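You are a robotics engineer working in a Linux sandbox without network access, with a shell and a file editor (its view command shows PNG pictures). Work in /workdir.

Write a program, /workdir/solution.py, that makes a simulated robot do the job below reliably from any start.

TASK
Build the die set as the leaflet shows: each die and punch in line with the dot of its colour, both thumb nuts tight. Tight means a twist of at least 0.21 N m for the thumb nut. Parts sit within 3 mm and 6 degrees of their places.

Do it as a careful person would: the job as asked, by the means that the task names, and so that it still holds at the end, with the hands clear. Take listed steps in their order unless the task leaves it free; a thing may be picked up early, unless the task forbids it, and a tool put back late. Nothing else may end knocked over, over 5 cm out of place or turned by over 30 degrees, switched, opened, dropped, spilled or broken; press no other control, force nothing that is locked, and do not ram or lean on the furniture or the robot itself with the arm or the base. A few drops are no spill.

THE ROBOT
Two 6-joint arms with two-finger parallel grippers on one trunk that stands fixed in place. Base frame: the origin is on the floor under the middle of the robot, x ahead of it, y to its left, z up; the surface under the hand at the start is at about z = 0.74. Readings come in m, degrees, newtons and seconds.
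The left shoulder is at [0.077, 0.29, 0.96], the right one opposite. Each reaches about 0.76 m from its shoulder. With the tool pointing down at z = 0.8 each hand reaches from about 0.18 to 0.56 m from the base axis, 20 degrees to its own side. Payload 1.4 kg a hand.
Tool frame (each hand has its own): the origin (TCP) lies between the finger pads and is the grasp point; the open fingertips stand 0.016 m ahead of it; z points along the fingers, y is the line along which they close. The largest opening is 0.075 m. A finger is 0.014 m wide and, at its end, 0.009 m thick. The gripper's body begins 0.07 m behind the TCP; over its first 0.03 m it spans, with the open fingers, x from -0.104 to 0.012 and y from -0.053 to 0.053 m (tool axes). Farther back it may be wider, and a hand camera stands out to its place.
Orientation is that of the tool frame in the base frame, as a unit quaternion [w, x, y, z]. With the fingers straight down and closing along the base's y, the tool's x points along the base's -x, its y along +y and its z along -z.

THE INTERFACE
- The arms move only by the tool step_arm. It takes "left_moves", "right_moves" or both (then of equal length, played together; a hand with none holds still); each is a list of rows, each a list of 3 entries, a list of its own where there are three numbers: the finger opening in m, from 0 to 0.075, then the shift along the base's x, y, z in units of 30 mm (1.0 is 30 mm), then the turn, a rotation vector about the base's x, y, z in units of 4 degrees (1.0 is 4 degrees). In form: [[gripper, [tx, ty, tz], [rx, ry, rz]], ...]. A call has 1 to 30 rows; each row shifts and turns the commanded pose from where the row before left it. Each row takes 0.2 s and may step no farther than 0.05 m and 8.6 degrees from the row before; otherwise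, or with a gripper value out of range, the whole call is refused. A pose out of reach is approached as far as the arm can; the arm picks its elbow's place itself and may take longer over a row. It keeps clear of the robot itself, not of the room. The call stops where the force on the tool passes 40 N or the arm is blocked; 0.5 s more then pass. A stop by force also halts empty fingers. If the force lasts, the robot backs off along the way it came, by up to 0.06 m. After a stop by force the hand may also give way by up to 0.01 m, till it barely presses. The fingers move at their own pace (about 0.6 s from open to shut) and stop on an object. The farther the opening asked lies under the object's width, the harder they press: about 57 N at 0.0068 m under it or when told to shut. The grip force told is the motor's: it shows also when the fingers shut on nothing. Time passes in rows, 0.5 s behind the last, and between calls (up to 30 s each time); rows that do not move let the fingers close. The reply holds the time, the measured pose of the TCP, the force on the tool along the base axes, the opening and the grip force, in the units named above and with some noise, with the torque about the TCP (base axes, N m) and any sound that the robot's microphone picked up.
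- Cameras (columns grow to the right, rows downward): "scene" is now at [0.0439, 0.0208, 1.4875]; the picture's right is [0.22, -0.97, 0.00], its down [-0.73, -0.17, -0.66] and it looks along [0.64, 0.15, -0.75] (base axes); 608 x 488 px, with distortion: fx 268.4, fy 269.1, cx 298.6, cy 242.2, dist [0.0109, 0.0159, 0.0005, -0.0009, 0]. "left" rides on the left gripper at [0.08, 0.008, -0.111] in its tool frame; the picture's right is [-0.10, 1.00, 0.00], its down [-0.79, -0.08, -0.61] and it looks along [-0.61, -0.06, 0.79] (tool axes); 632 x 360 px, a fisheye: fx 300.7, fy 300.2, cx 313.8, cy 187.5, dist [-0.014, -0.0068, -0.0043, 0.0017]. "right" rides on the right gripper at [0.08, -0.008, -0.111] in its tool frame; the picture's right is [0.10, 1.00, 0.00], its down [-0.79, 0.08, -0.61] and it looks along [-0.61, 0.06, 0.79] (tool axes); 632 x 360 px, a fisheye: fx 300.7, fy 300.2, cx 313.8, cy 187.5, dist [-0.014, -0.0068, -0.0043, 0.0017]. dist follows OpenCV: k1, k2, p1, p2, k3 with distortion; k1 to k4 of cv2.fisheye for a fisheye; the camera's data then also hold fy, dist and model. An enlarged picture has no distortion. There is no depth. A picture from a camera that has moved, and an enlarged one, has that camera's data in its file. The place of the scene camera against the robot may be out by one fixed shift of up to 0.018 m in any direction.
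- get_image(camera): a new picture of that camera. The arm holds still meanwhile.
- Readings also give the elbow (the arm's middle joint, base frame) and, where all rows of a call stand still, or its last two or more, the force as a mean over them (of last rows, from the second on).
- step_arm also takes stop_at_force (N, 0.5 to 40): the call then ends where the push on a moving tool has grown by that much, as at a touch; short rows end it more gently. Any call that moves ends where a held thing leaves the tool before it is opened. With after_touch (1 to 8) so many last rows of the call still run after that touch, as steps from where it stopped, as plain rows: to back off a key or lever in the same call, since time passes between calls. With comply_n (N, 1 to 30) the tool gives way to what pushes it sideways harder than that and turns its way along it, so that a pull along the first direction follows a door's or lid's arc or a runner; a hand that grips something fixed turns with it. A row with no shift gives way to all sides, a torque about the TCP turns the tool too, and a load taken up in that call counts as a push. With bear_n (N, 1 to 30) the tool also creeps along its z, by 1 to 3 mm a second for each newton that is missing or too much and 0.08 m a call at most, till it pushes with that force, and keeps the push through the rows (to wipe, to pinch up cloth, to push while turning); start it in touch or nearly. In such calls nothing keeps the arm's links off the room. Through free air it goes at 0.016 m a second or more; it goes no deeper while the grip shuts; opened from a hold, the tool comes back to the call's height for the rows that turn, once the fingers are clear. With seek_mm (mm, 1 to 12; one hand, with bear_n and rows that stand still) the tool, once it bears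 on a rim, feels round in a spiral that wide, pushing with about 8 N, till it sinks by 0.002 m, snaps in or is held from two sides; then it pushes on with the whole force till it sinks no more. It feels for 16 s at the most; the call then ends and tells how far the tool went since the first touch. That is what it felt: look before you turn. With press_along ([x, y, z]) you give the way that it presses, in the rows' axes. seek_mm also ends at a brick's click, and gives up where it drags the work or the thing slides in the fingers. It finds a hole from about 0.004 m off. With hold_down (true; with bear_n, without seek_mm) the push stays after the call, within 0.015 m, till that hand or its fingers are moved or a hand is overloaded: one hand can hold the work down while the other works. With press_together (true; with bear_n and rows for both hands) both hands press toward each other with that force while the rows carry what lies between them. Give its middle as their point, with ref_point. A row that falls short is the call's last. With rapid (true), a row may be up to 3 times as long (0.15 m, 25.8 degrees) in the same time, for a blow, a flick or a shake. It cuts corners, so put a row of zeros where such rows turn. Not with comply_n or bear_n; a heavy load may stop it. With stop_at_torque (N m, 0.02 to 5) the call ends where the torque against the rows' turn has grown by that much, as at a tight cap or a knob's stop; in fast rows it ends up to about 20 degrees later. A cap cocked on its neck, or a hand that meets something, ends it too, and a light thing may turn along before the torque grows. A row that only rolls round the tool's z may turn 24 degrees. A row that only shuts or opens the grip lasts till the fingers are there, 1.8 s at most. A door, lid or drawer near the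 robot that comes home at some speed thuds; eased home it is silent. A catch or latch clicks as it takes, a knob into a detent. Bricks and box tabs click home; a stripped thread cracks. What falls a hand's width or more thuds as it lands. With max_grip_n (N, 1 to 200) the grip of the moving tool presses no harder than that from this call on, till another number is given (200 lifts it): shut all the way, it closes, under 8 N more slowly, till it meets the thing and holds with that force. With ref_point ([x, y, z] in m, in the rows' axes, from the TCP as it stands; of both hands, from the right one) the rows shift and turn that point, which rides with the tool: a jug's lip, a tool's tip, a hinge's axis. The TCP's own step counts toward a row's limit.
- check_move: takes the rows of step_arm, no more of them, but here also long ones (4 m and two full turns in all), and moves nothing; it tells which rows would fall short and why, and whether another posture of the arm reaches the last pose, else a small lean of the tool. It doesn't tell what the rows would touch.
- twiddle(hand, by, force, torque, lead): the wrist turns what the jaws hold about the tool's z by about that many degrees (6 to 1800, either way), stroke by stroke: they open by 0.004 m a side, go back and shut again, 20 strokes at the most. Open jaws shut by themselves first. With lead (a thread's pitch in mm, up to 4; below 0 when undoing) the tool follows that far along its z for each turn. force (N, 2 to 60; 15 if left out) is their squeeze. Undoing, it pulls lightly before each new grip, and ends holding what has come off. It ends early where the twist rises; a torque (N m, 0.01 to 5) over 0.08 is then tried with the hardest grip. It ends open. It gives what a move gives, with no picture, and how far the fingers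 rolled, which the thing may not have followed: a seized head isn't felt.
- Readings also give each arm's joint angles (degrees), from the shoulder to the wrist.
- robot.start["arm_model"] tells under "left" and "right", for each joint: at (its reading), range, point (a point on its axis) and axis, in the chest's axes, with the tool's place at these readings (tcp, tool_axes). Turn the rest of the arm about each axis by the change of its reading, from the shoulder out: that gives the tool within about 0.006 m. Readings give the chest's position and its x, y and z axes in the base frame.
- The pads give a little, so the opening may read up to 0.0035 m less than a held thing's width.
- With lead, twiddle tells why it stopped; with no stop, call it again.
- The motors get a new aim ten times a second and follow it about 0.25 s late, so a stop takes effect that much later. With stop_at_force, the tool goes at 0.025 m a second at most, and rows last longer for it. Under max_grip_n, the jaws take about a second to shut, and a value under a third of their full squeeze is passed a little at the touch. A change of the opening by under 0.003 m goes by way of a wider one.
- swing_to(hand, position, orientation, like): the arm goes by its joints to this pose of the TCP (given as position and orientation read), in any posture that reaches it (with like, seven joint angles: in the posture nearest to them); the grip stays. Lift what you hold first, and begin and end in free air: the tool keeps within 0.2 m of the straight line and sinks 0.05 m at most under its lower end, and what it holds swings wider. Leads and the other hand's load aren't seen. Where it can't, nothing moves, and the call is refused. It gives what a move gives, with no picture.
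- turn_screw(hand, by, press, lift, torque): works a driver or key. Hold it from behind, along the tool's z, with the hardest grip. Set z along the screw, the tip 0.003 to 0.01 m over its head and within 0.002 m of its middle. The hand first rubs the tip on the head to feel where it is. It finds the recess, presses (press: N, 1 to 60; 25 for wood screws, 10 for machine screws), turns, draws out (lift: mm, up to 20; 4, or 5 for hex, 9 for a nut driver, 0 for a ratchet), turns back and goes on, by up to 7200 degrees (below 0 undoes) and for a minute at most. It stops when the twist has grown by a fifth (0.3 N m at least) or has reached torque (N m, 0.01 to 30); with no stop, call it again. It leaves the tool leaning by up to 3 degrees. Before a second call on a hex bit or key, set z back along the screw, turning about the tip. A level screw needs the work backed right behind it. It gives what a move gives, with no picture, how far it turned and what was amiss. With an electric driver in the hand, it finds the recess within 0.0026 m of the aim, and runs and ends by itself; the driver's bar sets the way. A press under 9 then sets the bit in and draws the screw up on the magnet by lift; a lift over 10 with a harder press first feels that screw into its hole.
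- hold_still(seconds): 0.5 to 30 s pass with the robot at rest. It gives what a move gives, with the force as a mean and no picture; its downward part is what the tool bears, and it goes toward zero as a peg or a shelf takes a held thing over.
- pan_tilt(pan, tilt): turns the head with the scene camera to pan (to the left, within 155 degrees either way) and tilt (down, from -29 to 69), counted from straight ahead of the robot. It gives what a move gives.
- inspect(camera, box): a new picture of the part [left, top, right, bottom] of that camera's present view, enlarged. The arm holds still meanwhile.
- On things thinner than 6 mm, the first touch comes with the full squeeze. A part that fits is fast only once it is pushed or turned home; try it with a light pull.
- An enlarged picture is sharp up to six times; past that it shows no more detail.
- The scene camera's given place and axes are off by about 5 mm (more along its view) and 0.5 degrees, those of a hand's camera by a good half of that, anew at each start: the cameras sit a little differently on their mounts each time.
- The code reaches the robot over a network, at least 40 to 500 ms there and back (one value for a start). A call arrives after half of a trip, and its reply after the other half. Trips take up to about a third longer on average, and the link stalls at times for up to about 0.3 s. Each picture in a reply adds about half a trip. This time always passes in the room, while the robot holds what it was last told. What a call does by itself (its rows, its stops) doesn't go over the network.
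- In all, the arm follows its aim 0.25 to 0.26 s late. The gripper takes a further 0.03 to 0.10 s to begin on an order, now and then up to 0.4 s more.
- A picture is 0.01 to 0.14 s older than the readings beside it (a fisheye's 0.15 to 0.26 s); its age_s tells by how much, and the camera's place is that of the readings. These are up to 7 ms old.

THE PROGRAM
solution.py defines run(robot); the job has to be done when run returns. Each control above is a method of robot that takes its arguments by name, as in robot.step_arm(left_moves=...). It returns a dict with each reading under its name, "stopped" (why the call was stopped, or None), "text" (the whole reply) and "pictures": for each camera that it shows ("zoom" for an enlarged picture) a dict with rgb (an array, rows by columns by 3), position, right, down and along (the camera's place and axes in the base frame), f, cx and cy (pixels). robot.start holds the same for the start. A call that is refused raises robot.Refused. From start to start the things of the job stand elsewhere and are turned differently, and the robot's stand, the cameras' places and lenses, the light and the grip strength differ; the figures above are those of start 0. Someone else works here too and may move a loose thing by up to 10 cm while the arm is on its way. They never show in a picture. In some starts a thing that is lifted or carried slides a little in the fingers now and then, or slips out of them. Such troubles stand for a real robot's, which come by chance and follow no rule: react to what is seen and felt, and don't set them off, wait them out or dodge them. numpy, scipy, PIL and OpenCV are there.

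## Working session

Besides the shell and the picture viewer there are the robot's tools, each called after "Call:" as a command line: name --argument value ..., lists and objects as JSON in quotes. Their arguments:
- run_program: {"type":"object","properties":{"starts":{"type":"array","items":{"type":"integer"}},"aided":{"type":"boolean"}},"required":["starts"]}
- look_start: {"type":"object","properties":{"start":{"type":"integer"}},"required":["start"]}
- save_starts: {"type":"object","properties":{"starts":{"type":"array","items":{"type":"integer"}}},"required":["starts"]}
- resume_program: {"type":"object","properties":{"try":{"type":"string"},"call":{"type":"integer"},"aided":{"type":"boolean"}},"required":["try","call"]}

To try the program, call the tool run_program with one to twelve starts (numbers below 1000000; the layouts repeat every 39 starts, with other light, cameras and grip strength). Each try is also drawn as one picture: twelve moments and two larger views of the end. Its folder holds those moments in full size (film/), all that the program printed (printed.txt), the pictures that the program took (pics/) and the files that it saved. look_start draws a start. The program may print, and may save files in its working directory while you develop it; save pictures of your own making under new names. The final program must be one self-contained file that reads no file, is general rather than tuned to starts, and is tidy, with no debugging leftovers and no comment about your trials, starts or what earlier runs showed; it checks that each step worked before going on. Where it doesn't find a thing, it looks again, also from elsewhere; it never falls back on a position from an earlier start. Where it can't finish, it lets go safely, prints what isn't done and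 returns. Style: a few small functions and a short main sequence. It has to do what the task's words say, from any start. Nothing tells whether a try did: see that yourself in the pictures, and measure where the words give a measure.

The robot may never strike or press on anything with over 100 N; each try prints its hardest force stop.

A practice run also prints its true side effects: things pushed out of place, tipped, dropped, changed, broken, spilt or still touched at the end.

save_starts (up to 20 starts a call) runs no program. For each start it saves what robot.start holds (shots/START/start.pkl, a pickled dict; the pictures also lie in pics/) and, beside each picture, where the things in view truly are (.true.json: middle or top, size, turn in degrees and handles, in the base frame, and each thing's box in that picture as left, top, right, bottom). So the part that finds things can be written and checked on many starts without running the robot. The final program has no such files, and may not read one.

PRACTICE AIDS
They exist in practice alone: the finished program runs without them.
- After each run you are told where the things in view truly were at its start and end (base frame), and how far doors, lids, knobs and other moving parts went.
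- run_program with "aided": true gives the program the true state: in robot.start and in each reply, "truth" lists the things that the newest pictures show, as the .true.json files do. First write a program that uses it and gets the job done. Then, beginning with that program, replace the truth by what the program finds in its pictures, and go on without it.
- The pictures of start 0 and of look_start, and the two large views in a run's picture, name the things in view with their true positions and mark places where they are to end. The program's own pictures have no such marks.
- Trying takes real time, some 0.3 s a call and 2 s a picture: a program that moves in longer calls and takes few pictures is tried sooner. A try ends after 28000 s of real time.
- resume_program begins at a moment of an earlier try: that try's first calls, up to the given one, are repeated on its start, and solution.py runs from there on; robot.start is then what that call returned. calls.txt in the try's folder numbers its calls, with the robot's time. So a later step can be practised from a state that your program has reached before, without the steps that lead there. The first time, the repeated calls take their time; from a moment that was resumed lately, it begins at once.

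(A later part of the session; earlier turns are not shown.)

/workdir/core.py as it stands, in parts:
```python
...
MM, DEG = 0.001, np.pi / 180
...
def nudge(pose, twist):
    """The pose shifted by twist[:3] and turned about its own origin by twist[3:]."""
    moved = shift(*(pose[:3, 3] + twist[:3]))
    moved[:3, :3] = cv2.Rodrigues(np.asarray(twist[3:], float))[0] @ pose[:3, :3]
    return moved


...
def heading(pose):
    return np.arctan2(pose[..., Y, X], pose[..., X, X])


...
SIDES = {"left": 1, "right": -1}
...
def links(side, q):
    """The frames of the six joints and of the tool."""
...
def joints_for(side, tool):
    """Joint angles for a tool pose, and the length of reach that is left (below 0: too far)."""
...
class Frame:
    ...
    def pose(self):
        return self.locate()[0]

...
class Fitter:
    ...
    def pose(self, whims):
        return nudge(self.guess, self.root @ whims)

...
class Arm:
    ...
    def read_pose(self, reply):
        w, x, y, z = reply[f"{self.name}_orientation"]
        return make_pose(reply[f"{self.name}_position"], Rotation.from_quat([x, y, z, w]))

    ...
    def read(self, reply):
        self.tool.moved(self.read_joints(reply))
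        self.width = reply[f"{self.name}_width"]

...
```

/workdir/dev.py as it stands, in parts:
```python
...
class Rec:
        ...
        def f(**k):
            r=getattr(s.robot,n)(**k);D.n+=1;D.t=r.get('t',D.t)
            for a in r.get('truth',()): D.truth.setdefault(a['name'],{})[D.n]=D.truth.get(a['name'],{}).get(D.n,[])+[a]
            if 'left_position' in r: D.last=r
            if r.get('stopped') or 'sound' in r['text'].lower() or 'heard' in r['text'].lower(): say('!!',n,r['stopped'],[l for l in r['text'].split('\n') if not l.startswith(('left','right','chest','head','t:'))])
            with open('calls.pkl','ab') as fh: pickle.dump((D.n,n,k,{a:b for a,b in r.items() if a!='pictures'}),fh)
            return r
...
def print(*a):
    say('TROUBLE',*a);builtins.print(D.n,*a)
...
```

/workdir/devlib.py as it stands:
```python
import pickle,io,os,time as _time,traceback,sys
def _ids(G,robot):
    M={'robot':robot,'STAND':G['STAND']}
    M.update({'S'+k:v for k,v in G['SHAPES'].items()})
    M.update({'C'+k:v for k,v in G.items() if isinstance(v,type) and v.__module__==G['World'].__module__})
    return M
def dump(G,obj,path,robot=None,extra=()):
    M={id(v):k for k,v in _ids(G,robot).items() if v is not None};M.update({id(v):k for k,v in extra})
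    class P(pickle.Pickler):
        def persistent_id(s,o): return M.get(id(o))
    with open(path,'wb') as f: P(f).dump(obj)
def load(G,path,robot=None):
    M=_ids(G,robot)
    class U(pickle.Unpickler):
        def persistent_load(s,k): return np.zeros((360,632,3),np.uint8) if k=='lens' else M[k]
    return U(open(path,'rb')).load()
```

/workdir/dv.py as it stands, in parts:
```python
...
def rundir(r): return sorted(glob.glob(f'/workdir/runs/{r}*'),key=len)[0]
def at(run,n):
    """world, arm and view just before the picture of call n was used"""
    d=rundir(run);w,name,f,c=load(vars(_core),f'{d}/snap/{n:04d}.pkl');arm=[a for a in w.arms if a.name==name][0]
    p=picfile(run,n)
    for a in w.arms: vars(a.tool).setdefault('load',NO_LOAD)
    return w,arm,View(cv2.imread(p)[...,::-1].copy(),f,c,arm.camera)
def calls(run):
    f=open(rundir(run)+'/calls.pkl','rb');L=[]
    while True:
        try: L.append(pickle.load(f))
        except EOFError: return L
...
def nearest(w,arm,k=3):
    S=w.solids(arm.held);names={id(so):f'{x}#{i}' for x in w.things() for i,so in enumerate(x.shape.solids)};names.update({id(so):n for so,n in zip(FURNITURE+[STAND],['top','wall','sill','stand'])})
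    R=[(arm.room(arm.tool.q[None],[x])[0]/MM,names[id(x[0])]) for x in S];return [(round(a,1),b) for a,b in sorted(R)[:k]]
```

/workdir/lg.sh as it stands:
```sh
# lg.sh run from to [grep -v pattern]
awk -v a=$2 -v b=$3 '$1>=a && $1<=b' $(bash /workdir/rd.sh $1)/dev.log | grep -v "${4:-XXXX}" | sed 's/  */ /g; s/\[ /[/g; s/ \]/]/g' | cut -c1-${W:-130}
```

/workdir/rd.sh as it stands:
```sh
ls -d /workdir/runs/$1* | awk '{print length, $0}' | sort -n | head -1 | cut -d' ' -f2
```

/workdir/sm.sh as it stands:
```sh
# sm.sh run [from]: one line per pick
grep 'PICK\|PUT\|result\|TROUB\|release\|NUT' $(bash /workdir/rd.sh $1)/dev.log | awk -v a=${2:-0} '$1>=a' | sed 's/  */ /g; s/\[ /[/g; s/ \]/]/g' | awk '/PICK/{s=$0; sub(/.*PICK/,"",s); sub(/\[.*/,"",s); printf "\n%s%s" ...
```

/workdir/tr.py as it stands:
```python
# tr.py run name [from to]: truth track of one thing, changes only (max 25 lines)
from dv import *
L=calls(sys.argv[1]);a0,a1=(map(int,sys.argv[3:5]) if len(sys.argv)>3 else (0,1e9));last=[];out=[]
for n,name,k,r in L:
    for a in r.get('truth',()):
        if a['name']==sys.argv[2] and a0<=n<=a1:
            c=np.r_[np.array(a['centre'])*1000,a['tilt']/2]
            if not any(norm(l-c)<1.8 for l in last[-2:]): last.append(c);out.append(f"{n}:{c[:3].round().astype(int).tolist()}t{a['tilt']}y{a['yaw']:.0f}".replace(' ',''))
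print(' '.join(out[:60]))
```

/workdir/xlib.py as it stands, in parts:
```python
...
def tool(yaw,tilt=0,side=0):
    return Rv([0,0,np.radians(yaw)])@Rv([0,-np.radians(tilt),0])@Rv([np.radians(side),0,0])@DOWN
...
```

View /workdir/runs/031_start0/film.png

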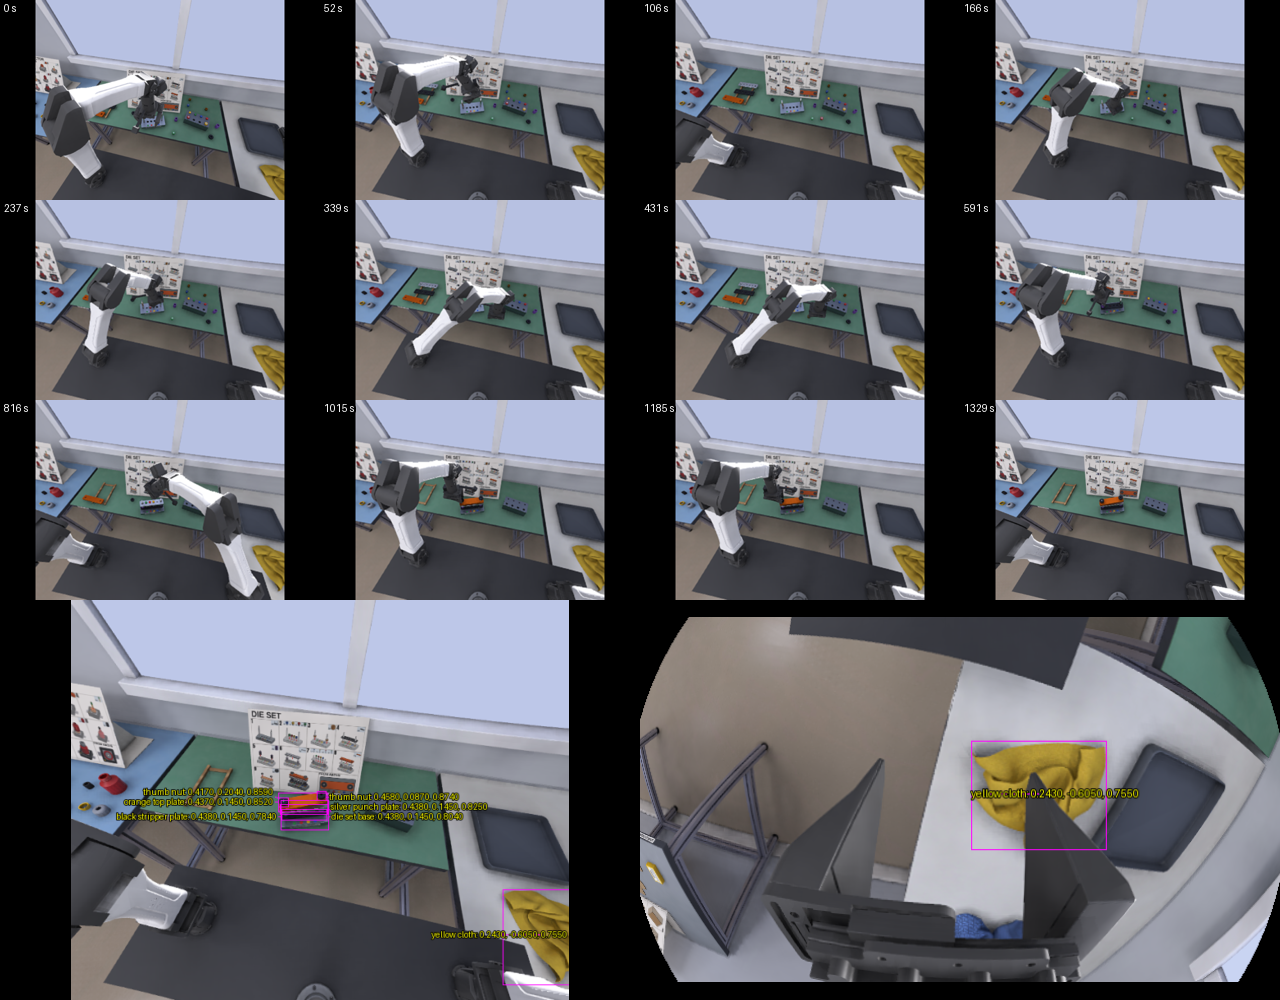

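```bash
cd /workdir && bash sm.sh 031_start0 | cut -c1-130 | tail -48; python tr.py 031_start0 "orange top plate" 560 800 | tail -30
```

```text
27 red die right tilt 0 roll 0 -> bench rel 0.0 [0.5 0.6 -1.9] L0.6 
51 red die left tilt -10 roll 0 !55 
63 red die left tilt -10 roll 0 -> set rel 0.0 [-0.1 -0. 0.] L0.3 
90 yellow die right tilt 0 roll 0 -> bench rel 0.0 [-0.6 -1. -0.7] L0.4 
110 yellow die left tilt 20 roll 0 -> set rel 2.0 [-0.1 -0.2 -0.1] L0.1 
137 green die left tilt 0 roll 0 -> set rel 1.0 [0.1 -0. -0.] L0.2 
160 blue die right tilt 42 roll 0 -> bench rel 0.0 [1.5 -0.7 0.6] L0.9 
186 blue die left tilt 0 roll 0 -> set rel 1.0 [0.2 -0.2 -0.] L0.4 
213 bronze spacer right tilt 51 roll 0 -> bench rel 0.0 [1.5 0.2 0.7] L0.2 
239 bronze spacer left tilt 0 roll 0 -> set rel 30.0 [-0.3 0. -0.1] L0.5 
272 bronze spacer right tilt 28 roll 0 -> set rel 15.0 [0. -0. -0.] L0.2 
307 black stripper plate left tilt 0 roll 0 -> set rel 20.0 [-0.3 -0.3 -0.1] L0.1 
336 purple spring left tilt 20 roll 0 -> set rel 0.0 [-0.2 0.2 0.2] L0.1 
363 purple spring right tilt 28 roll 0 -> set rel 0.0 [0.2 -0. 0.1] L0.1 
397 silver punch plate left tilt -10 roll 7 -> set rel 0.0 [0.1 0. -0.6] L0.2 
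433 green punch right tilt 35 roll 0 -> set rel 18.0 [0.3 -0.2 0.2] L0.7 
466 red punch right tilt 35 roll 0 -> set rel 9.0 [0.1 -0.3 0.1] L0.4 
494 yellow punch right tilt 35 roll 0 -> set rel 9.0 [-0.1 -0.2 0.1] L0.2 
520 blue punch right tilt 28 roll 0 -> set rel 27.0 [-0.1 -0.1 0.] L0.2 
548 orange top plate left tilt 10 roll 0 -> set rel 0.0 [-0. -0.5 0.2] L0.1 
582 black nut left tilt 28 roll 0 -> set rel 0.0 [-0.2 -0.1 -0.1] L0.2 
607 black nut right tilt -20 roll 0 -> set rel 0.0 [-0.3 -0.6 -0.] L0.3 
 651 1015.6 NUT left 225 z 119.3 False
 659 1038.0 NUT left 225 z 118.3 False
 669 1059.3 NUT left 225 z 117.5 False
 677 1079.3 NUT left 225 z 116.7 False
 684 1101.3 NUT left 225 z 115.9 False
 691 1124.1 NUT left 225 z 115.0 False
 699 1143.3 NUT left 225 z 114.1 False
 706 1164.4 NUT left 225 z 113.3 False
 713 1185.8 NUT left 225 z 112.5 False
 723 1209.9 NUT left 225 z 111.7 False
 731 1232.2 NUT left 225 z 111.1 False
 737 1245.9 NUT left 225 z 110.4 True
 744 1253.7 NUT left 50 z 110.1 True!751 !765 !778 !791 !799 
560:[422,605,801]t2y86 562:[440,145,899]t1y-70 565:[439,145,883]t1y-70 566:[438,146,881]t1y-70 570:[439,146,879]t1y-70 572:[440,144,871]t1y-70 574:[440,144,855]t0y-71 576:[440,143,853]t0y-70 577:[438,145,846]t0y-70 727:[437,145,850]t6y-71 735:[437,146,852]t8y-71
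```

```bash
cd /workdir && W=140 bash lg.sh 031_start2 78 112 "see silver\|see black\|see orange" | head -60; python tr.py 031_start2 "yellow die" 60 130
```

```text
 78 145.1 see red die 0.81 d [-0.1 0. -0.1 -0. -0.5 -0.5] sd[0.6 0.2 0.9] f380
 78 145.1 over [-0.2 0.2 -0.2] entry 12 L0.4
 79 146.5 grip 26.0 -> 26.3 0.1
 80 147.9 slide 25.0 miss [1.2 -0.7 -0.3 -0.2 -0.3 -0.] F [3.4, -1.8, -2.1]
 81 147.9 see red die 0.87 d [0.2 -0.3 0. -0.1 -0.3 -0.] sd[0.3 0.2 0.5] f378
 81 147.9 result red die [-0.3 0. -0.] L0.3
 81 147.9 CHECKPOINT 81
 81 147.9 plan cost 11.7 7.9s
 81 147.9 PICK yellow die right tilt 0 roll 0 [0.4 -0.3 31.]
 82 160.8 travel left [-85. -10. 110. 80. 90. 0.] miss [-0.1 0. 0.1 -0.2 -0.1 -0.1]
 83 164.7 travel right [-9.8 33.5 92.5 54. 89.7 98.1] miss [-0.3 -0.1 -0.2 0.3 0.1 0.]
 84 164.7 see yellow die 0.85 d [-0.9 -0.4 0. 0.6 -0.2 0.1] sd[0.5 0.1 0.9] f882
 85 166.3 slide 14.1 miss [-0.4 -1.8 0.1 -0.1 -0.3 -0.2] F [-0.9, 1.1, 0.8]
 86 166.3 see yellow die 0.86 d [-0.3 -0.5 0.5 0.2 -0.1 0.] sd[0.4 0.1 0.6] f895
 87 167.7 slide 2.0 miss [-0.4 -0.5 0. 0.2 -0.1 -0.2] F [3.1, -1.0, -1.8]
 88 168.9 slide 14.3 miss [-0.5 0.2 -2.6 -0. -0. 0.1] F [1.2, -0.2, 2.2]
 89 168.9 see yellow die 0.88 d [0.8 0.6 -0. -0.1 -0. -0.1] sd[0.3 0.1 0.5] f905
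 90 170.3 slide 2.7 miss [1.8 0.2 0. -0. -0.2 0.] F [-1.6, 0.1, 0.1]
 91 171.3 slide 1.8 miss [1. 0.1 0.4 -0.1 -0.1 0.] F [-3.3, 0.6, -0.4]
 92 172.3 grip 0.0 -> 16.9 56.8
 93 173.7 slide 30.0 miss [0.2 0.4 1.7 0. -0.1 0.] F [-0.5, -0.4, -3.2]
 94 173.7 see yellow die 0.89 d [0.4 0.1 0.1 0.2 0.2 0.] sd[0.3 0.1 0.6] f1391
 94 173.7 hold [0.6 0.1 0. 0.2 0.1 0.]
 94 173.7 PUT yellow die None [354.5 -48.5 740.]
 94 173.7 release 0.0
 95 179.1 travel right [35.9 43. 90.6 46.7 89.2 39.8] miss [0.4 0.2 0.2 -0.3 0.1 0.2]
 96 179.1 MISS yellow die -0.00 d [0. 0. 0. 0. 0. 0.] sd[0.3 0.1 0.6] f906
 96 179.1 over [-0.4 2.1 20.3] entry 0 L0.1
 97 180.2 !! step_arm stopped in row 1 (right hand): the held thing left the tool; the commanded pose is now the measured one ['stopped in r
 98 181.2 slide 0.0 miss [-0.1 -0.1 0. -0. 0. 0.] F [-0.2, 1.2, -0.7]
 98 181.2 TROUBLE the right arm stopped in row 1 (right hand): the held thing left the tool; the commanded pose is now the measured one
 99 182.2 grip 33.3 -> 33.1 0.2
 100 183.0 grip 0.0 -> 0.0 42.3
 101 184.3 grip 7.0 -> 6.0 0.0
 102 189.0 travel right [-85. -10. 110. 80. 90. 0.] miss [0. 0.5 0.2 -0.4 0.2 0.1]
 106 189.0 see green die 0.90 d [0. 0. 0. 0. 0. 0.] f1000
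 106 189.0 search yellow die True [320.6 -85.5 764.] L180 None
 106 189.0 see blue die 0.94 d [0.1 0.1 0. 0. 0. 0.] f1000
 106 189.0 see green punch 0.71 d [0. 0. 0. -0. 0. 0.] f1000
 106 189.0 see red punch 0.73 d [0. -0. 0. -0. 0. 0.] f1000
 106 189.0 see yellow punch 0.77 d [0.1 -0. 0. -0. -0.1 0.] f1000
 106 189.0 see blue punch 0.72 d [-0. -0. 0. -0. 0. -0.] f1000
 106 189.0 see bronze spacer 0.85 d [-0. -0. 0. 0. 0. -0.] f1000
 106 189.0 see purple spring 0.97 d [0. 0. 0. 0. 0. 0.] f1000
 106 189.0 see bronze spacer 0.91 d [0. -0. 0. 0. 0. -0.] f1000
 106 189.0 see purple spring 0.95 d [0.1 0. 0. 0. 0. 0.] f1000
 106 189.0 TROUBLE the yellow die cannot be reached
 107 194.9 grip 40.1 -> 40.2 0.1
 111 194.9 see green die 0.90 d [0. 0. 0. 0. 0. 0.] f1000
 111 194.9 see yellow die 0.76 d [-0. 0. 0. 0. 0. -0.] f1000
 111 194.9 see blue die 0.96 d [0. 0. 0. 0. 0. 0.] f1000
 111 194.9 see green punch 0.72 d [0. 0. 0. -0. 0. 0.] f1000
 111 194.9 see red punch 0.74 d [0. -0. 0. -0. -0. 0.] f1000
 111 194.9 see yellow punch 0.78 d [0.1 -0. 0. -0. -0.1 0.] f1000
 111 194.9 see blue punch 0.71 d [-0. -0. 0. -0. 0. -0.] f1000
 111 194.9 see bronze spacer 0.87 d [0. 0. 0. 0. 0. 0.] f1000
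 111 194.9 see purple spring 0.96 d [0. 0. 0. 0. 0. 0.] f1000
 111 194.9 see bronze spacer 0.88 d [0. 0. 0. 0. 0. 0.] f1000
 111 194.9 see purple spring 0.95 d [0. 0. 0. 0. 0. 0.] f1000
 112 200.8 travel left [14.7 19.2 89.1 70.8 90.8 -1.5] miss [0.1 0.9 -1.5 0.6 -0.1 0.8]
60:[468,-329,798]t0y-70 93:[468,-329,827]t0y-71 95:[320,-87,752]t180y-122
```

```bash
cd /workdir && bash sm.sh 031_start4 200 | cut -c1-130; W=170 bash lg.sh 031_start4 274 282 "see \|MISS" | head -20;  W=170 bash lg.sh 031_start4 352 360 "MISS" | head -30
```

```text
[0.1 -0.3 -0.] L0.3 
216 bronze spacer right tilt 35 roll 0 -> set rel 15.0 [0.4 -0.1 -0.1] L0.1 
247 black stripper plate left tilt 10 roll 0 -> set rel 10.0 [-0.4 -0.4 0.2] L0.5 
280 purple spring left tilt 20 roll 0 !281 
289 purple spring left tilt 20 roll 0 -> set rel 0.0 [0.1 0.5 0.2] L0.1 
322 purple spring left tilt 0 roll 0 -> set rel 0.0 [0.4 -0.3 0.1] L0.2 
356 silver punch plate left tilt 0 roll 7 !357 !358 
367 silver punch plate left tilt 20 roll -7 !370 !373 
380 silver punch plate left tilt 0 roll 8 !383 !385 
393 silver punch plate left tilt 0 roll 7 !397 
405 silver punch plate left tilt 20 roll -7 !409 
419 silver punch plate left tilt 20 roll -7 !423 !423 
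 274 500.8 over [0.5 -0.4 29.6] entry 88 L0.1
 275 503.8 slide 17.9 miss [-0.6 -0.2 0.3 -0. 0. 0.] F [-0.3, 0.1, -1.7]
 276 503.8 over [0.2 0.3 11.3] entry 88 L0.1
 277 506.1 slide 0.8 miss [1.5 -0.3 3.8 -0.1 -0.5 -0.] F [-3.7, -0.1, -1.5]
 278 507.7 grip 49.7 -> 49.7 0.1
 279 509.9 slide 78.0 miss [1.3 -1. 1.5 -0. -0.7 -0.] F [-0.6, -0.2, -2.5]
 280 509.9 result black stripper plate [-0.4 -0.4 0.2] L0.5
 280 509.9 CHECKPOINT 280
 280 509.9 plan cost 3.4 0.4s
 280 509.9 PICK purple spring left tilt 20 roll 0 [-2.6 2.2 35.6]
 281 517.8 TROUBLE the left arm is held up
 282 519.0 grip 40.7 -> 40.9 0.0
 352 639.2 slide 17.3 miss [0.7 -0.3 -1.1 0.1 0.4 0.1] F [-0.7, 1.1, 2.8]
 353 639.2 see purple spring 0.59/0.66 d [-0. -0. 0. 0. 0. -0.] sd[0.2 0.1 0.4] f147
 353 639.2 see silver base 0.86 d [0.2 0.1 0.1 -0. 0. -0.1] sd[0.2 0.1 0.3] f147
 353 639.2 see silver holder 0.84 d [0.1 -0. 0. 0. 0. 0.] sd[0.6 0.4 0.4] f147
 353 639.2 see silver punch plate 0.70 d [0.1 0. -0.2 -0. -0. -0.] sd[0.9 0.2 0.4] f147
 353 639.2 see black stripper plate 0.75 d [0.1 -0. 0. 0. 0. 0.] sd[0.2 0.1 0.3] f147
 353 639.2 over [0.1 0.3 0.7] entry 80 L0.4
 354 641.5 grip 29.5 -> 30.1 0.0
 355 644.0 slide 80.0 miss [0.8 -0.2 1. 0. 0.1 0.1] F [-0.4, -0.9, -2.7]
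 356 644.0 see silver base 0.84 d [0.2 0. -0.2 0. -0. -0.] sd[0.3 0.1 0.3] f468
 356 644.0 see purple spring 0.68 d [0.3 -0.4 -0.1 0.2 -0.1 -0.] sd[0.3 0.1 0.4] f468
 356 644.0 result purple spring [0.4 -0.3 0.1] L0.2
 356 644.0 CHECKPOINT 356
 356 644.0 plan cost 5.7 0.1s
 356 644.0 PICK silver punch plate left tilt 0 roll 7 [15.5 1.6 17.9]
 357 652.7 TROUBLE the left arm is held up
 358 653.7 !! step_arm stopped in row 1 (left hand): the force on the tool passed its limit at 40 N (the readings are from after the stop); the commanded pose is now the 
 358 653.7 TROUBLE the left arm stopped in row 1 (left hand): the force on the tool passed its limit at 40 N (the readings are from after the stop); the commanded pose is
 360 657.0 grip 43.0 -> 43.2 0.0
```

View /workdir/runs/031_start4/film.png

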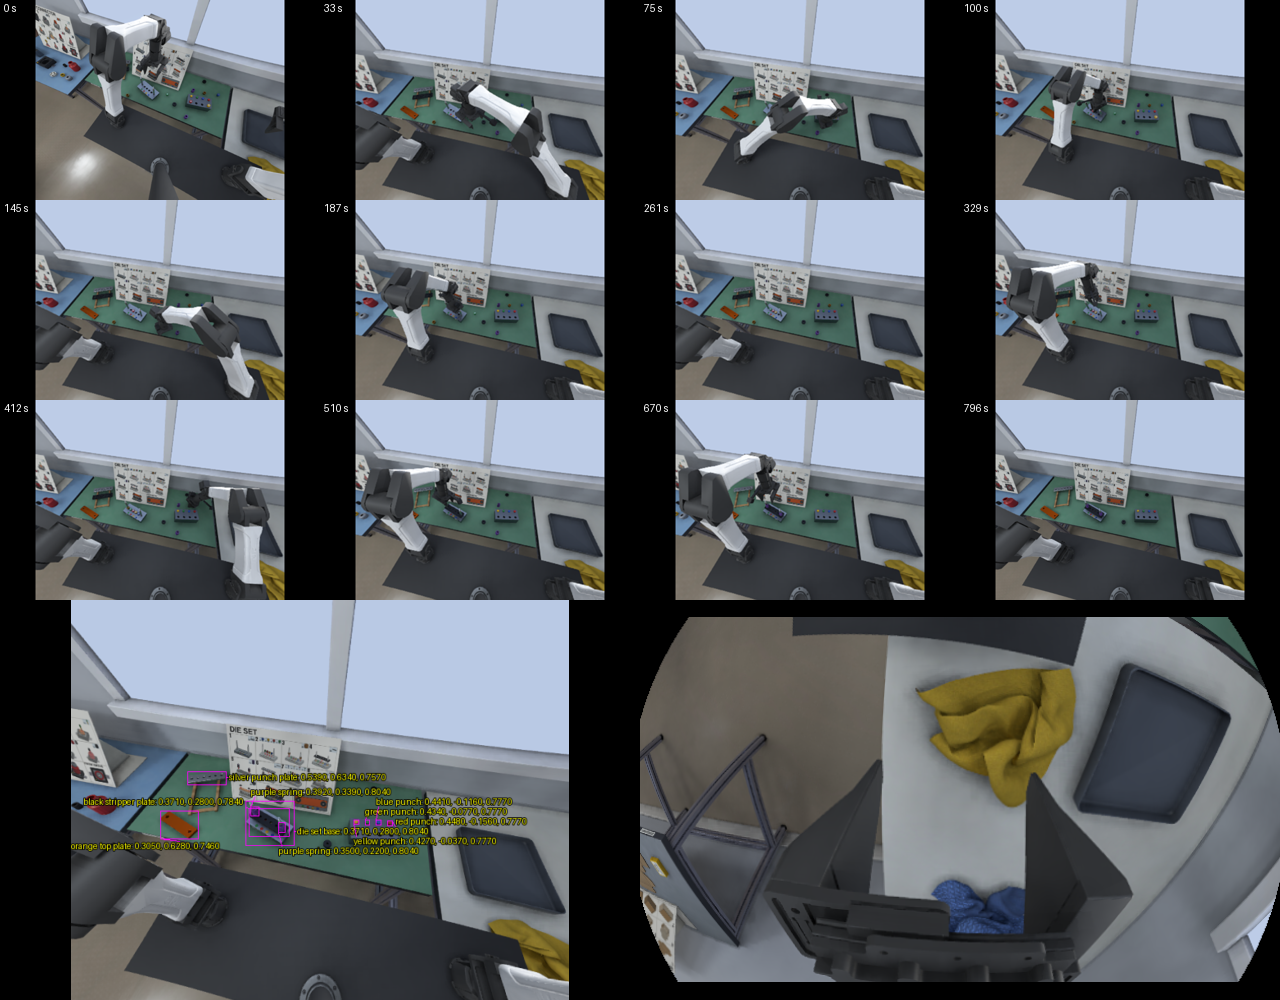

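```bash
cd /workdir && cat > tmp/a.py <<'E'
from dv import *
run=sys.argv[1];side=sys.argv[2];L={c[0]:c for c in calls(run)}
for n in map(int,sys.argv[4:]):
    w,arm,v=at(run,int(sys.argv[3]));arm=[a for a in w.arms if a.name==side][0]
    _,name,k,r=L[n];rows=k[side+'_moves']
    m=n-1
    while side+'_position' not in L[m][3]: m-=1
    p=np.array(L[m][3][side+'_position'])
    print(n,len(rows),'from',p,'aim',p+np.sum([x[1] for x in rows],axis=0)*.03,'at',r[side+'_position'],r[side+'_joint angles'],'F',r[side+'_force'],r[side+'_wrist_torque'],(r['stopped'] or '')[:30])
    arm.read(r);print('   true',(arm.tool.pose[:3,3]-w.bench.pose[:3,3])*1000,'cam',(arm.camera.pose[:3,3]-w.bench.pose[:3,3])*1000,'J5',(links(arm.side,arm.tool.q+w.belief.mean[arm.tool.offset])[4][:3,3]-w.bench.pose[:3,3])*1000,'J4',(links(arm.side,arm.tool.q+w.belief.mean[arm.tool.offset])[3][:3,3]-w.bench.pose[:3,3])*1000,nearest(w,arm))
print(w.bench.pose[:3,3],heading(w.bench.pose)/DEG,w.bench_half)
E
cp tmp/a.py hit.py; python hit.py 031_start4 left 280 281 357 358 370 373 383 385; python hit.py 031_start11 right 343 344 356 367 2>&1 | tail -12
```

```text
281 25 from [0.375 0.296 0.885] aim [ 0.498 -0.051  0.801] at [0.4993, -0.0506, 0.7942] [37.8, 64.1, 0.0, 49.6, 42.7, 87.9, 1.4] F [11.5, -9.1, -0.7] [0.08, 0.07, 0.04] 
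   true [  43.314 -287.613   42.634] cam [ -39.368 -213.557  124.556] J5 [  27.388 -285.39   225.861] J4 [   8.566 -270.843  295.933] [(np.float64(10.8), 'silver holder#0'), (np.float64(13.5), 'purple spring#0'), (np.float64(14.6), 'blue punch#0')]
357 30 from [0.349 0.213 0.904] aim [0.487 0.645 0.8  ] at [0.5168, 0.6618, 0.8271] [-34.8, 74.2, 0.0, 22.5, 71.1, 87.5, -98.3] F [-12.6, -8.5, 1.1] [0.55, -0.88, -0.02] 
   true [ 54.071 390.026  79.546] cam [ 15.448 461.315 191.16 ] J5 [ 45.926 342.863 253.336] J4 [ 38.272 337.51  326.744] [(np.float64(8.1), 'sill'), (np.float64(25.0), 'None rack#0'), (np.float64(25.0), 'None rack#1')]
358 1 from [0.517 0.662 0.827] aim [0.517 0.662 0.827] at [0.512, 0.6583, 0.806] [-34.7, 73.9, 0.0, 27.7, 68.0, 87.9, -98.1] F [-12.5, -9.5, -3.0] [0.03, -0.04, 0.04] stopped in row 1 (left hand): 
   true [ 49.186 386.435  59.158] cam [ 13.59  458.95  170.989] J5 [ 45.887 341.351 233.368] J4 [ 40.037 337.279 307.024] [(np.float64(6.2), 'sill'), (np.float64(18.8), 'silver punch plate#0'), (np.float64(25.0), 'None rack#0')]
370 19 from [0.499 0.627 0.888] aim [0.531 0.649 0.8  ] at [0.5197, 0.6413, 0.9465] [-35.9, 60.4, 0.0, 23.3, 73.9, 107.0, 79.4] F [-9.0, -5.6, -3.7] [0.48, -0.6, -0.01] 
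   true [ 54.325 367.796 195.18 ] cam [ 79.402 252.219 266.206] J5 [ 19.175 335.543 370.146] J4 [  1.211 322.479 440.734] [(np.float64(25.0), 'None rack#0'), (np.float64(25.0), 'None rack#1'), (np.float64(25.0), 'bench leaflet#0')]
373 19 from [0.525 0.643 0.912] aim [0.071 0.472 1.107] at [0.5234, 0.6433, 0.9232] [-35.9, 61.9, 0.0, 25.6, 71.2, 106.8, 79.3] F [7.8, 5.6, 1.4] [-0.05, 0.08, 0.0] stopped in row 2 (left hand): 
   true [ 57.953 369.633 172.176] cam [ 83.72  254.942 244.382] J5 [ 25.073 339.831 348.089] J4 [  8.158 327.53  419.073] [(np.float64(22.5), 'bench leaflet#0'), (np.float64(25.0), 'None rack#0'), (np.float64(25.0), 'None rack#1')]
383 5 from [0.513 0.649 0.845] aim [0.526 0.667 0.814] at [0.507, 0.6492, 0.7869] [-34.4, 71.9, 0.0, 35.8, 63.6, 87.4, -98.8] F [12.8, 8.7, -1.2] [-0.11, 0.02, 0.03] 
   true [ 44.013 377.284  40.698] cam [ 11.844 452.891 151.516] J5 [ 43.135 335.926 215.607] J4 [ 39.015 333.092 289.438] [(np.float64(4.2), 'silver punch plate#0'), (np.float64(7.6), 'sill'), (np.float64(21.6), 'top')]
385 10 from [0.509 0.651 0.794] aim [0.471 0.624 0.79 ] at [0.502, 0.6464, 0.7826] [-34.3, 76.0, 0.0, 28.1, 70.0, 87.8, -98.8] F [6.6, 5.2, -2.0] [-0.01, 0.0, 0.03] stopped in row 10 (left hand):
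   true [ 39.274 374.65   37.488] cam [ 12.056 452.668 147.959] J5 [ 45.536 336.8   212.837] J4 [ 44.381 336.008 286.823] [(np.float64(-0.3), 'silver punch plate#0'), (np.float64(6.4), 'sill'), (np.float64(20.1), 'top')]
[0.451 0.262 0.74 ] 1.304850474073037 [0.222 0.576]
344 12 from [ 0.639 -0.175  0.853] aim [ 0.677 -0.17   0.796] at [0.6552, -0.1664, 0.8334] [2.6, 57.9, 0.0, 69.5, 6.8, 40.6, -45.2] F [6.7, -2.6, 0.6] [0.09, -0.44, 0.03] stopped in row 10 (right hand)
   true [ 138.353 -264.774  102.948] cam [  98.758 -393.419   80.571] J5 [  73.183 -378.874  204.627] J4 [  18.127 -381.926  253.978] [(np.float64(0.8), 'silver holder#0'), (np.float64(2.2), 'sill'), (np.float64(16.0), 'blue punch#0')]
356 10 from [ 0.629 -0.175  0.859] aim [ 0.677 -0.173  0.794] at [0.6574, -0.1675, 0.8312] [2.6, 58.4, 0.0, 69.0, 6.8, 40.8, -46.2] F [5.8, -1.1, -0.3] [0.03, -0.04, 0.12] stopped in row 9 (right hand):
   true [ 140.606 -265.818  100.814] cam [ 101.849 -394.846   79.185] J5 [  74.351 -379.131  202.587] J4 [  19.308 -382.15   251.954] [(np.float64(1.9), 'sill'), (np.float64(3.5), 'silver holder#0'), (np.float64(19.6), 'blue punch#0')]
367 19 from [ 0.076 -0.479  0.995] aim [ 0.531 -0.222  0.937] at [0.5294, -0.2207, 0.9466] [9.5, 58.3, 0.0, 24.0, 88.1, 90.2, 1.6] F [1.7, -0.4, 2.5] [-0.01, 0.09, 0.05] 
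   true [  18.48  -322.454  210.318] cam [ -80.576 -350.376  299.907] J5 [  32.681 -321.611  373.246] J4 [  17.592 -324.28   445.642] [(np.float64(25.0), 'None rack#0'), (np.float64(25.0), 'None rack#1'), (np.float64(25.0), 'bench leaflet#0')]
[0.517 0.108 0.74 ] 0.8500375043825468 [0.218 0.567]
```

```bash
cd /workdir && cat > cmd.py <<'E'
from dv import *
run=sys.argv[1];side=sys.argv[2];L={c[0]:c for c in calls(run)};n0=int(sys.argv[3]);n1=int(sys.argv[4]);ev=int(sys.argv[5]) if len(sys.argv)>5 else 3
import os
if os.path.exists(rundir(run)+f'/snap/{n0:04d}.pkl'):
    w,arm,v=at(run,n0);arm=[a for a in w.arms if a.name==side][0];aim=arm.aim
else:
    w,arm,v=at(run,max(int(f[-8:-4]) for f in glob.glob(rundir(run)+'/snap/0*') if int(f[-8:-4])<n0));arm=[a for a in w.arms if a.name==side][0];aim=arm.read_pose(L[n0][3])
np.set_printoptions(precision=1)
for n in range(n0+1,n1+1):
    _,name,k,r=L[n]
    if side+'_moves' not in k: continue
    for i,row in enumerate(k[side+'_moves']):
        aim=nudge(aim,np.r_[np.array(row[1])*.03,np.array(row[2])*4*DEG]);q,re=joints_for(arm.side,aim)
        if i%ev==0 or i==len(k[side+'_moves'])-1: print('  ',i,aim[:3,3]*1000,q/DEG,round(re*1000,1))
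    print(n,r['t'],r[side+'_position'],r[side+'_joint angles'],r['stopped'],[l for l in r['text'].split('\n') if not l.startswith(('left','right','chest','head','t:'))])
E
python cmd.py 031_start4 left 356 357; python cmd.py 031_start4 left 367 370
```

```text
   0 [345.4 245.4 916. ] [ 11.3   9.8 107.8  56.7  88.1 -10.8] 164.2
   3 [326.8 332.4 943.3] [ -2.6   3.6 108.6  63.7  87.9 -37.1] 166.9
   6 [291.  401.4 967.9] [-16.5  -2.6 109.4  70.8  87.4 -63.4] 169.4
   9 [244.1 449.6 989.3] [-30.4  -8.8 110.2  77.9  87.3 -89.7] 172.1
   12 [ 288.3  504.3 1008.3] [-35.    4.9  92.8  81.3  87.6 -98.5] 117.8
   15 [ 375.   564.9 1002.3] [-35.   26.6  66.5  82.8  87.6 -98.5] 53.6
   18 [446.5 615.  963.3] [-35.   48.2  40.2  84.3  87.6 -98.5] 13.7
   21 [479.6 638.1 880.9] [-35.   67.7  22.   85.   87.6 -98.5] 1.3
   24 [479.1 637.8 863.4] [-35.   64.1  33.2  77.3  87.6 -98.5] 7.4
   27 [486.1 642.7 810.8] [-35.   72.6  28.1  75.6  87.6 -98.5] 4.1
   29 [489.  644.7 805.9] [-35.   76.5  21.5  78.4  87.6 -98.5] 1.2
357 652.7 [0.5168, 0.6618, 0.8271] [-34.8, 74.2, 0.0, 22.5, 71.1, 87.5, -98.3] None []
   0 [359.1 289.2 956.2] [ 1.4 11.  97.2 66.8 90.5  6.8] 130.8
   3 [406.7 331.1 956.4] [-5.9 19.3 86.4 67.3 93.8 20.8] 100.2
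   6 [448.4 385.8 951.7] [-13.1  27.6  75.6  67.6  97.   34.8] 73.3
   9 [479.5 452.2 943.1] [-20.3  35.8  64.9  67.9 100.2  48.8] 50.4
   12 [496.7 528.2 931.5] [-27.5  44.1  54.1  68.2 103.5  62.7] 31.6
   15 [496.6 610.5 917.9] [-34.7  52.3  43.4  68.5 106.7  76.6] 17.1
   18 [497.1 627.1 887.4] [-36.   51.1  53.1  57.7 107.   79.3] 30.2
   19 [497.1 627.1 887.4] [-36.   51.1  53.1  57.7 107.   79.3] 30.2
368 675.8 [0.4992, 0.627, 0.8881] [-35.9, 53.7, 0.0, 47.9, 61.6, 106.9, 79.2] None ['stops so far: 1, the hardest at 40 N']
   0 [498.  626.2 894.2] [-35.9  54.6  44.7  64.8 106.9  79.2] 18.6
   3 [488.7 619.5 915.5] [-35.9  61.2  26.2  81.  106.9  79.2] 3.1
   6 [491.5 621.6 974.6] [-36.   53.9  27.9  79.5 106.9  79.2] 3.9
   9 [516.  639.6 881.1] [-36.   63.   31.9  68.1 106.9  79.2] 6.4
   12 [522.  644.2 850.7] [-36.   65.7  33.6  63.7 106.9  79.2] 7.7
   15 [526.3 647.4 821.1] [-36.   68.3  35.2  59.5 106.9  79.3] 9.0
   18 [528.5 649.1 799.4] [-36.   70.2  36.4  56.4 106.9  79.3] 10.0
370 679.7 [0.5197, 0.6413, 0.9465] [-35.9, 60.4, 0.0, 23.3, 73.9, 107.0, 79.4] None ['stops so far: 1, the hardest at 40 N']
```

```bash
cd /workdir && cat > tmp/a.py <<'E'
from dv import *
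import os
R=[]
for d in sorted(glob.glob('runs/0[23]*')):
    if not os.path.exists(d+'/calls.pkl'): continue
    for n,name,k,r in calls(d[5:]):
        if name!='step_arm': continue
        for s in SIDES:
            if s+'_moves' in k: R.append((r[s+'_joint angles'][3],norm(r[s+'_force']),bool(r['stopped']),d[5:],n))
J=np.array([r[0] for r in R]);F=np.array([r[1] for r in R])
for a,b in zip([0,24,26,28,30,33,36,40,50,70],[24,26,28,30,33,36,40,50,70,180]):
    m=(J>=a)&(J<b)
    if m.any(): print(a,b,m.sum(),np.percentile(F[m],[50,90,100]).round(1),[(r[3],r[4]) for r,x in zip(R,m) if x and r[2]][:5])
print([(r[0],r[3],r[4]) for r in R if r[0]<30][:40])
E
python tmp/a.py; python cmd.py 031_start4 left 280 281 2;  python cmd.py 031_start11 right 366 367 4
```

```text
0 24 20 [ 8.3 12.8 31.1] [('027_start9', 319)]
24 26 9 [ 6.5 23.2 32.7] [('027_start9', 323), ('031_start4', 373)]
26 28 4 [15.1 15.8 16. ] [('031_start4', 358)]
28 30 10 [ 7.4 13.6 14.1] [('027_start9', 321), ('031_start16', 270), ('031_start4', 385)]
30 33 15 [ 6.1 10.1 11. ] []
33 36 19 [10.5 13.7 16.7] []
36 40 41 [ 9.8 14.8 16.4] []
40 50 240 [ 6.8 12.7 17. ] []
50 70 602 [ 3.5  8.5 14.4] [('031_start11', 344), ('031_start11', 356)]
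70 180 3322 [ 2.9  5.4 33.5] [('022_start13', 48), ('029_start3', 46), ('029_start4', 110), ('031_start0', 735), ('031_start0', 742)]
[(23.1, '022_start13', 79), (28.9, '027_start13', 546), (29.7, '027_start13', 555), (24.0, '027_start13', 567), (24.0, '027_start13', 568), (20.7, '027_start13', 569), (20.7, '027_start13', 570), (21.0, '027_start13', 571), (21.0, '027_start13', 572), (20.5, '027_start13', 573), (22.8, '027_start3', 402), (22.8, '027_start3', 403), (21.9, '027_start3', 404), (21.9, '027_start3', 405), (19.8, '027_start3', 406), (21.3, '027_start9', 39), (29.1, '027_start9', 40), (20.4, '027_start9', 317), (22.8, '027_start9', 318), (23.9, '027_start9', 319), (25.7, '027_start9', 320), (28.2, '027_start9', 321), (25.9, '027_start9', 322), (25.1, '027_start9', 323), (21.1, '031_start0', 445), (24.0, '031_start11', 367), (23.1, '031_start11', 369), (20.8, '031_start16', 259), (24.4, '031_start16', 260), (29.8, '031_start16', 262), (28.2, '031_start16', 270), (28.2, '031_start16', 271), (28.2, '031_start16', 272), (22.5, '031_start4', 357), (27.7, '031_start4', 358), (23.3, '031_start4', 370), (24.1, '031_start4', 371), (25.6, '031_start4', 373), (26.4, '031_start4', 374), (27.5, '031_start4', 381)]
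   0 [391.1 279.8 888.7] [  0.3  14.  108.9  51.   97.6  67.3] 167.9
   2 [425.1 244.2 902.3] [ 5.7 21.  96.5 54.8 96.1 57.8] 128.7
   4 [452.2 203.8 912.7] [11.  28.  84.1 58.7 94.6 48.4] 94.2
   6 [471.7 159.9 919.9] [16.4 34.9 71.8 62.5 93.2 39. ] 64.7
   8 [483.2 113.6 924. ] [21.7 41.9 59.4 66.4 91.7 29.6] 40.4
   10 [486.4  66.5 925.1] [27.  48.8 47.1 70.2 90.2 20.1] 21.7
   12 [481.1  19.7 923.5] [32.3 55.7 34.8 74.  88.8 10.8] 8.7
   14 [467.7 -25.4 919.1] [37.6 62.7 22.4 77.9 87.3  1.4] 1.5
   16 [491.2 -44.4 878.2] [37.8 67.4 23.2 69.  87.5  1. ] 1.8
   18 [504.8 -54.9 898. ] [37.8 60.5 33.7 58.6 87.5  1. ] 7.8
   20 [504.5 -54.7 850.3] [37.8 59.6 46.3 47.3 87.6  1. ] 20.6
   22 [501.5 -52.4 818. ] [37.8 61.6 49.3 43.9 87.5  1. ] 24.6
   24 [501.3 -52.2 807.1] [37.8 62.1 50.9 41.8 87.5  1. ] 26.8
281 517.8 [0.4993, -0.0506, 0.7942] [37.8, 64.1, 0.0, 49.6, 42.7, 87.9, 1.4] None []
   0 [ 104.4 -499.4 1002.5] [-77.3  -3.7 103.3  81.9  90.4   0.9] 149.7
   4 [ 258.2 -521.9 1014.8] [-48.2  17.8  76.3  87.8  90.3   0.8] 75.0
   8 [ 408.4 -458.7  995.5] [-24.5  35.2  54.4  88.   90.3   0.8] 32.1
   12 [ 504.5 -328.6  963.1] [-3.7 50.6 34.9 88.3 90.2  0.8] 8.8
   16 [ 529.6 -232.8  939.6] [ 8.1 59.6 23.2 88.9 90.1  0.8] 1.7
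   18 [ 530.7 -222.5  937. ] [ 9.3 60.6 21.8 89.  90.1  0.8] 1.3
367 574.5 [0.5294, -0.2207, 0.9466] [9.5, 58.3, 0.0, 24.0, 88.1, 90.2, 1.6] None ['stops so far: 2, the hardest at 40 N']
```

```bash
cd /workdir && bash sm.sh 031_start11 300 | cut -c1-130; W=150 bash lg.sh 031_start11 340 400 "see \|MISS\|slide\|over\|search" | head -40; python cmd.py 031_start11 right 343 344 1
```

```text
[-0.8 -0.2 -0.] L0.1 
310 purple spring right tilt 48 roll 0 -> set rel 0.0 [-0. 0.2 -0.1] L0.6 
341 purple spring right tilt 58 roll -12 !344 
353 purple spring right tilt 58 roll -12 !356 !367 
374 purple spring right tilt 55 roll -18 -> bench rel 0.0 [1.9 1.5 0.1] L1.5 
399 purple spring left tilt 10 roll 0 -> set rel 0.0 [0.6 0.1 0.2] L0.4 
434 silver punch plate left tilt 0 roll 0 -> set rel 0.0 [0.8 -0.1 -1.6] L0.9 
461 green punch right tilt 42 roll 0 -> set rel 18.0 [-0.3 -0.1 0.1] L0.4 
491 red punch right tilt 42 roll 0 -> set rel 9.0 !503 !505 !507 !509 !511 !513 !515 !517 !519 !519 !521 
 341 500.2 result purple spring [-0. 0.2 -0.1] L0.6
 341 500.2 CHECKPOINT 341
 341 500.2 plan cost 14.2 5.4s
 341 500.2 PICK purple spring right tilt 58 roll -12 [-8.4 -8.1 36.4]
 342 512.7 travel right [3.9 48.7 80.9 2.4 50.4 -40.5] miss [-0.1 0. 0.1 -0.2 0.2 -0.1]
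 344 517.5 !! step_arm stopped in row 10 (right hand): the force on the tool passed its limit at 40 N (the readings are from after the stop); the comm
 344 517.5 TROUBLE the right arm stopped in row 10 (right hand): the force on the tool passed its limit at 40 N (the readings are from after the stop)
 345 519.0 grip 56.4 -> 56.8 0.1
 346 520.1 grip 41.2 -> 40.5 0.0
 349 533.1 travel right [-85. -10. 110. 80. 90. 0.] miss [-0.5 -0.1 -0. -0.5 -0. -1.]
 353 533.1 plan cost 15.2 4.6s
 353 533.1 PICK purple spring right tilt 58 roll -12 [-8.4 -8.1 36.4]
 354 546.5 travel right [4.2 46.1 83.5 2.4 50.3 -40.5] miss [0. 0.2 -0.9 0.7 -0.2 -0.3]
 356 550.7 !! step_arm stopped in row 9 (right hand): the force on the tool passed its limit at 40 N (the readings are from after the stop); the comma
 356 550.7 TROUBLE the right arm stopped in row 9 (right hand): the force on the tool passed its limit at 40 N (the readings are from after the stop);
 357 551.7 grip 63.8 -> 63.8 0.0
 359 559.7 travel right [-85. -10. 110. 80. 90. 0.] miss [-0.3 -0. -0.2 -0.3 -0.5 -0.9]
 364 565.2 travel left [17.5 21.1 86.5 71.9 90. -1.] miss [0.6 -0.5 0.4 0.1 0.5 1.1]
 366 570.0 travel left [-85. -10. 110. 80. 90. 0.] miss [-0.5 -0.1 0.2 -0. 0.1 -0.2]
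 367 574.5 TROUBLE the right arm is held up
 368 575.5 grip 70.8 -> 70.6 0.1
 369 576.3 grip 40.1 -> 40.3 0.0
 370 580.8 travel right [-85. -10. 110. 80. 90. 0.] miss [-0.6 0.1 -0.4 0.3 -0.3 -0.9]
 374 580.8 plan cost 18.2 3.8s
 374 580.8 PICK purple spring right tilt 55 roll -18 [-9. -8. 38.]
 375 592.2 travel right [4.1 47.6 83.8 -0.7 48.9 -46.9] miss [-0.2 -0.2 0.4 -0.6 -0.6 -0.5]
 377 597.7 travel right [3.7 62.9 67.6 0.7 48.9 -46.9] miss [-0.4 -0. -0.3 -0.2 -0.5 -0.5]
 377 597.7 leeway 1.8 room 1.7
 385 604.0 grip 0.0 -> 20.4 57.1
 387 605.4 hold [4.7 -5.2 -0.7 22.3 4.5 -0.7]
 387 605.4 PUT purple spring None [390.5 46.7 740.]
 387 605.4 release 0.0
 388 615.1 travel right [60.6 41.7 107. -3.2 142.1 41.2] miss [-0.1 -0.2 0.6 -0.8 0.3 0.2]
 388 615.1 leeway 1.5 room 2.6
 397 623.3 grip 28.4 -> 28.0 0.1
 399 624.7 result purple spring [1.9 1.5 0.1] L1.5
 399 624.7 plan cost 2.8 0.8s
 399 624.7 PICK purple spring left tilt 10 roll 0 [-1.8 -0.7 35.3]
 400 631.7 travel right [-85. -10. 110. 80. 90. 0.] miss [-0. 0.4 -0.5 -0.2 0.1 -0.]
   0 [ 630.4 -175.9  869.9] [  4.   44.7  84.3   2.   50.2 -40.4] 94.8
   1 [ 625.1 -175.2  899.1] [  4.1  41.   83.8   6.2  50.2 -40.4] 93.4
   2 [ 619.7 -172.7  860.2] [  4.3  44.4  86.2   2.5  50.2 -40.4] 99.6
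   3 [ 640.  -173.8  847.7] [  4.1  49.5  80.5   2.2  50.2 -40.4] 85.0
   4 [ 646.5 -173.3  837.4] [  4.1  52.2  77.5   3.1  50.2 -40.4] 77.8
   5 [ 652.4 -172.9  829.7] [  4.1  54.4  75.    3.7  50.2 -40.4] 71.8
   6 [ 659.2 -172.4  822.7] [  4.1  56.7  72.2   4.1  50.2 -40.4] 65.7
   7 [ 666.  -171.9  815.6] [  4.1  59.1  69.3   4.7  50.2 -40.4] 59.4
   8 [ 672.7 -171.4  808.6] [  4.1  61.5  66.2   5.3  50.2 -40.4] 53.1
   9 [ 676.3 -171.2  799.8] [  4.1  63.4  64.6   5.1  50.2 -40.4] 49.9
   10 [ 679.3 -171.   790.4] [  4.1  64.9  64.5   2.8  50.2 -40.4] 49.8
   11 [ 679.3 -171.   790.4] [  4.1  64.9  64.5   2.8  50.2 -40.4] 49.8
344 517.5 [0.6552, -0.1664, 0.8334] [2.6, 57.9, 0.0, 69.5, 6.8, 40.6, -45.2] stopped in row 10 (right hand): the force on the tool passed its limit at 40 N (the readings are from after the stop); the commanded pose is now the measured one ['stops so far: 1, the hardest at 40 N', 'stopped in row 10 (right hand): the force on the tool passed its limit at 40 N (the readings are from after the stop); the commanded pose is now the measured one']
```

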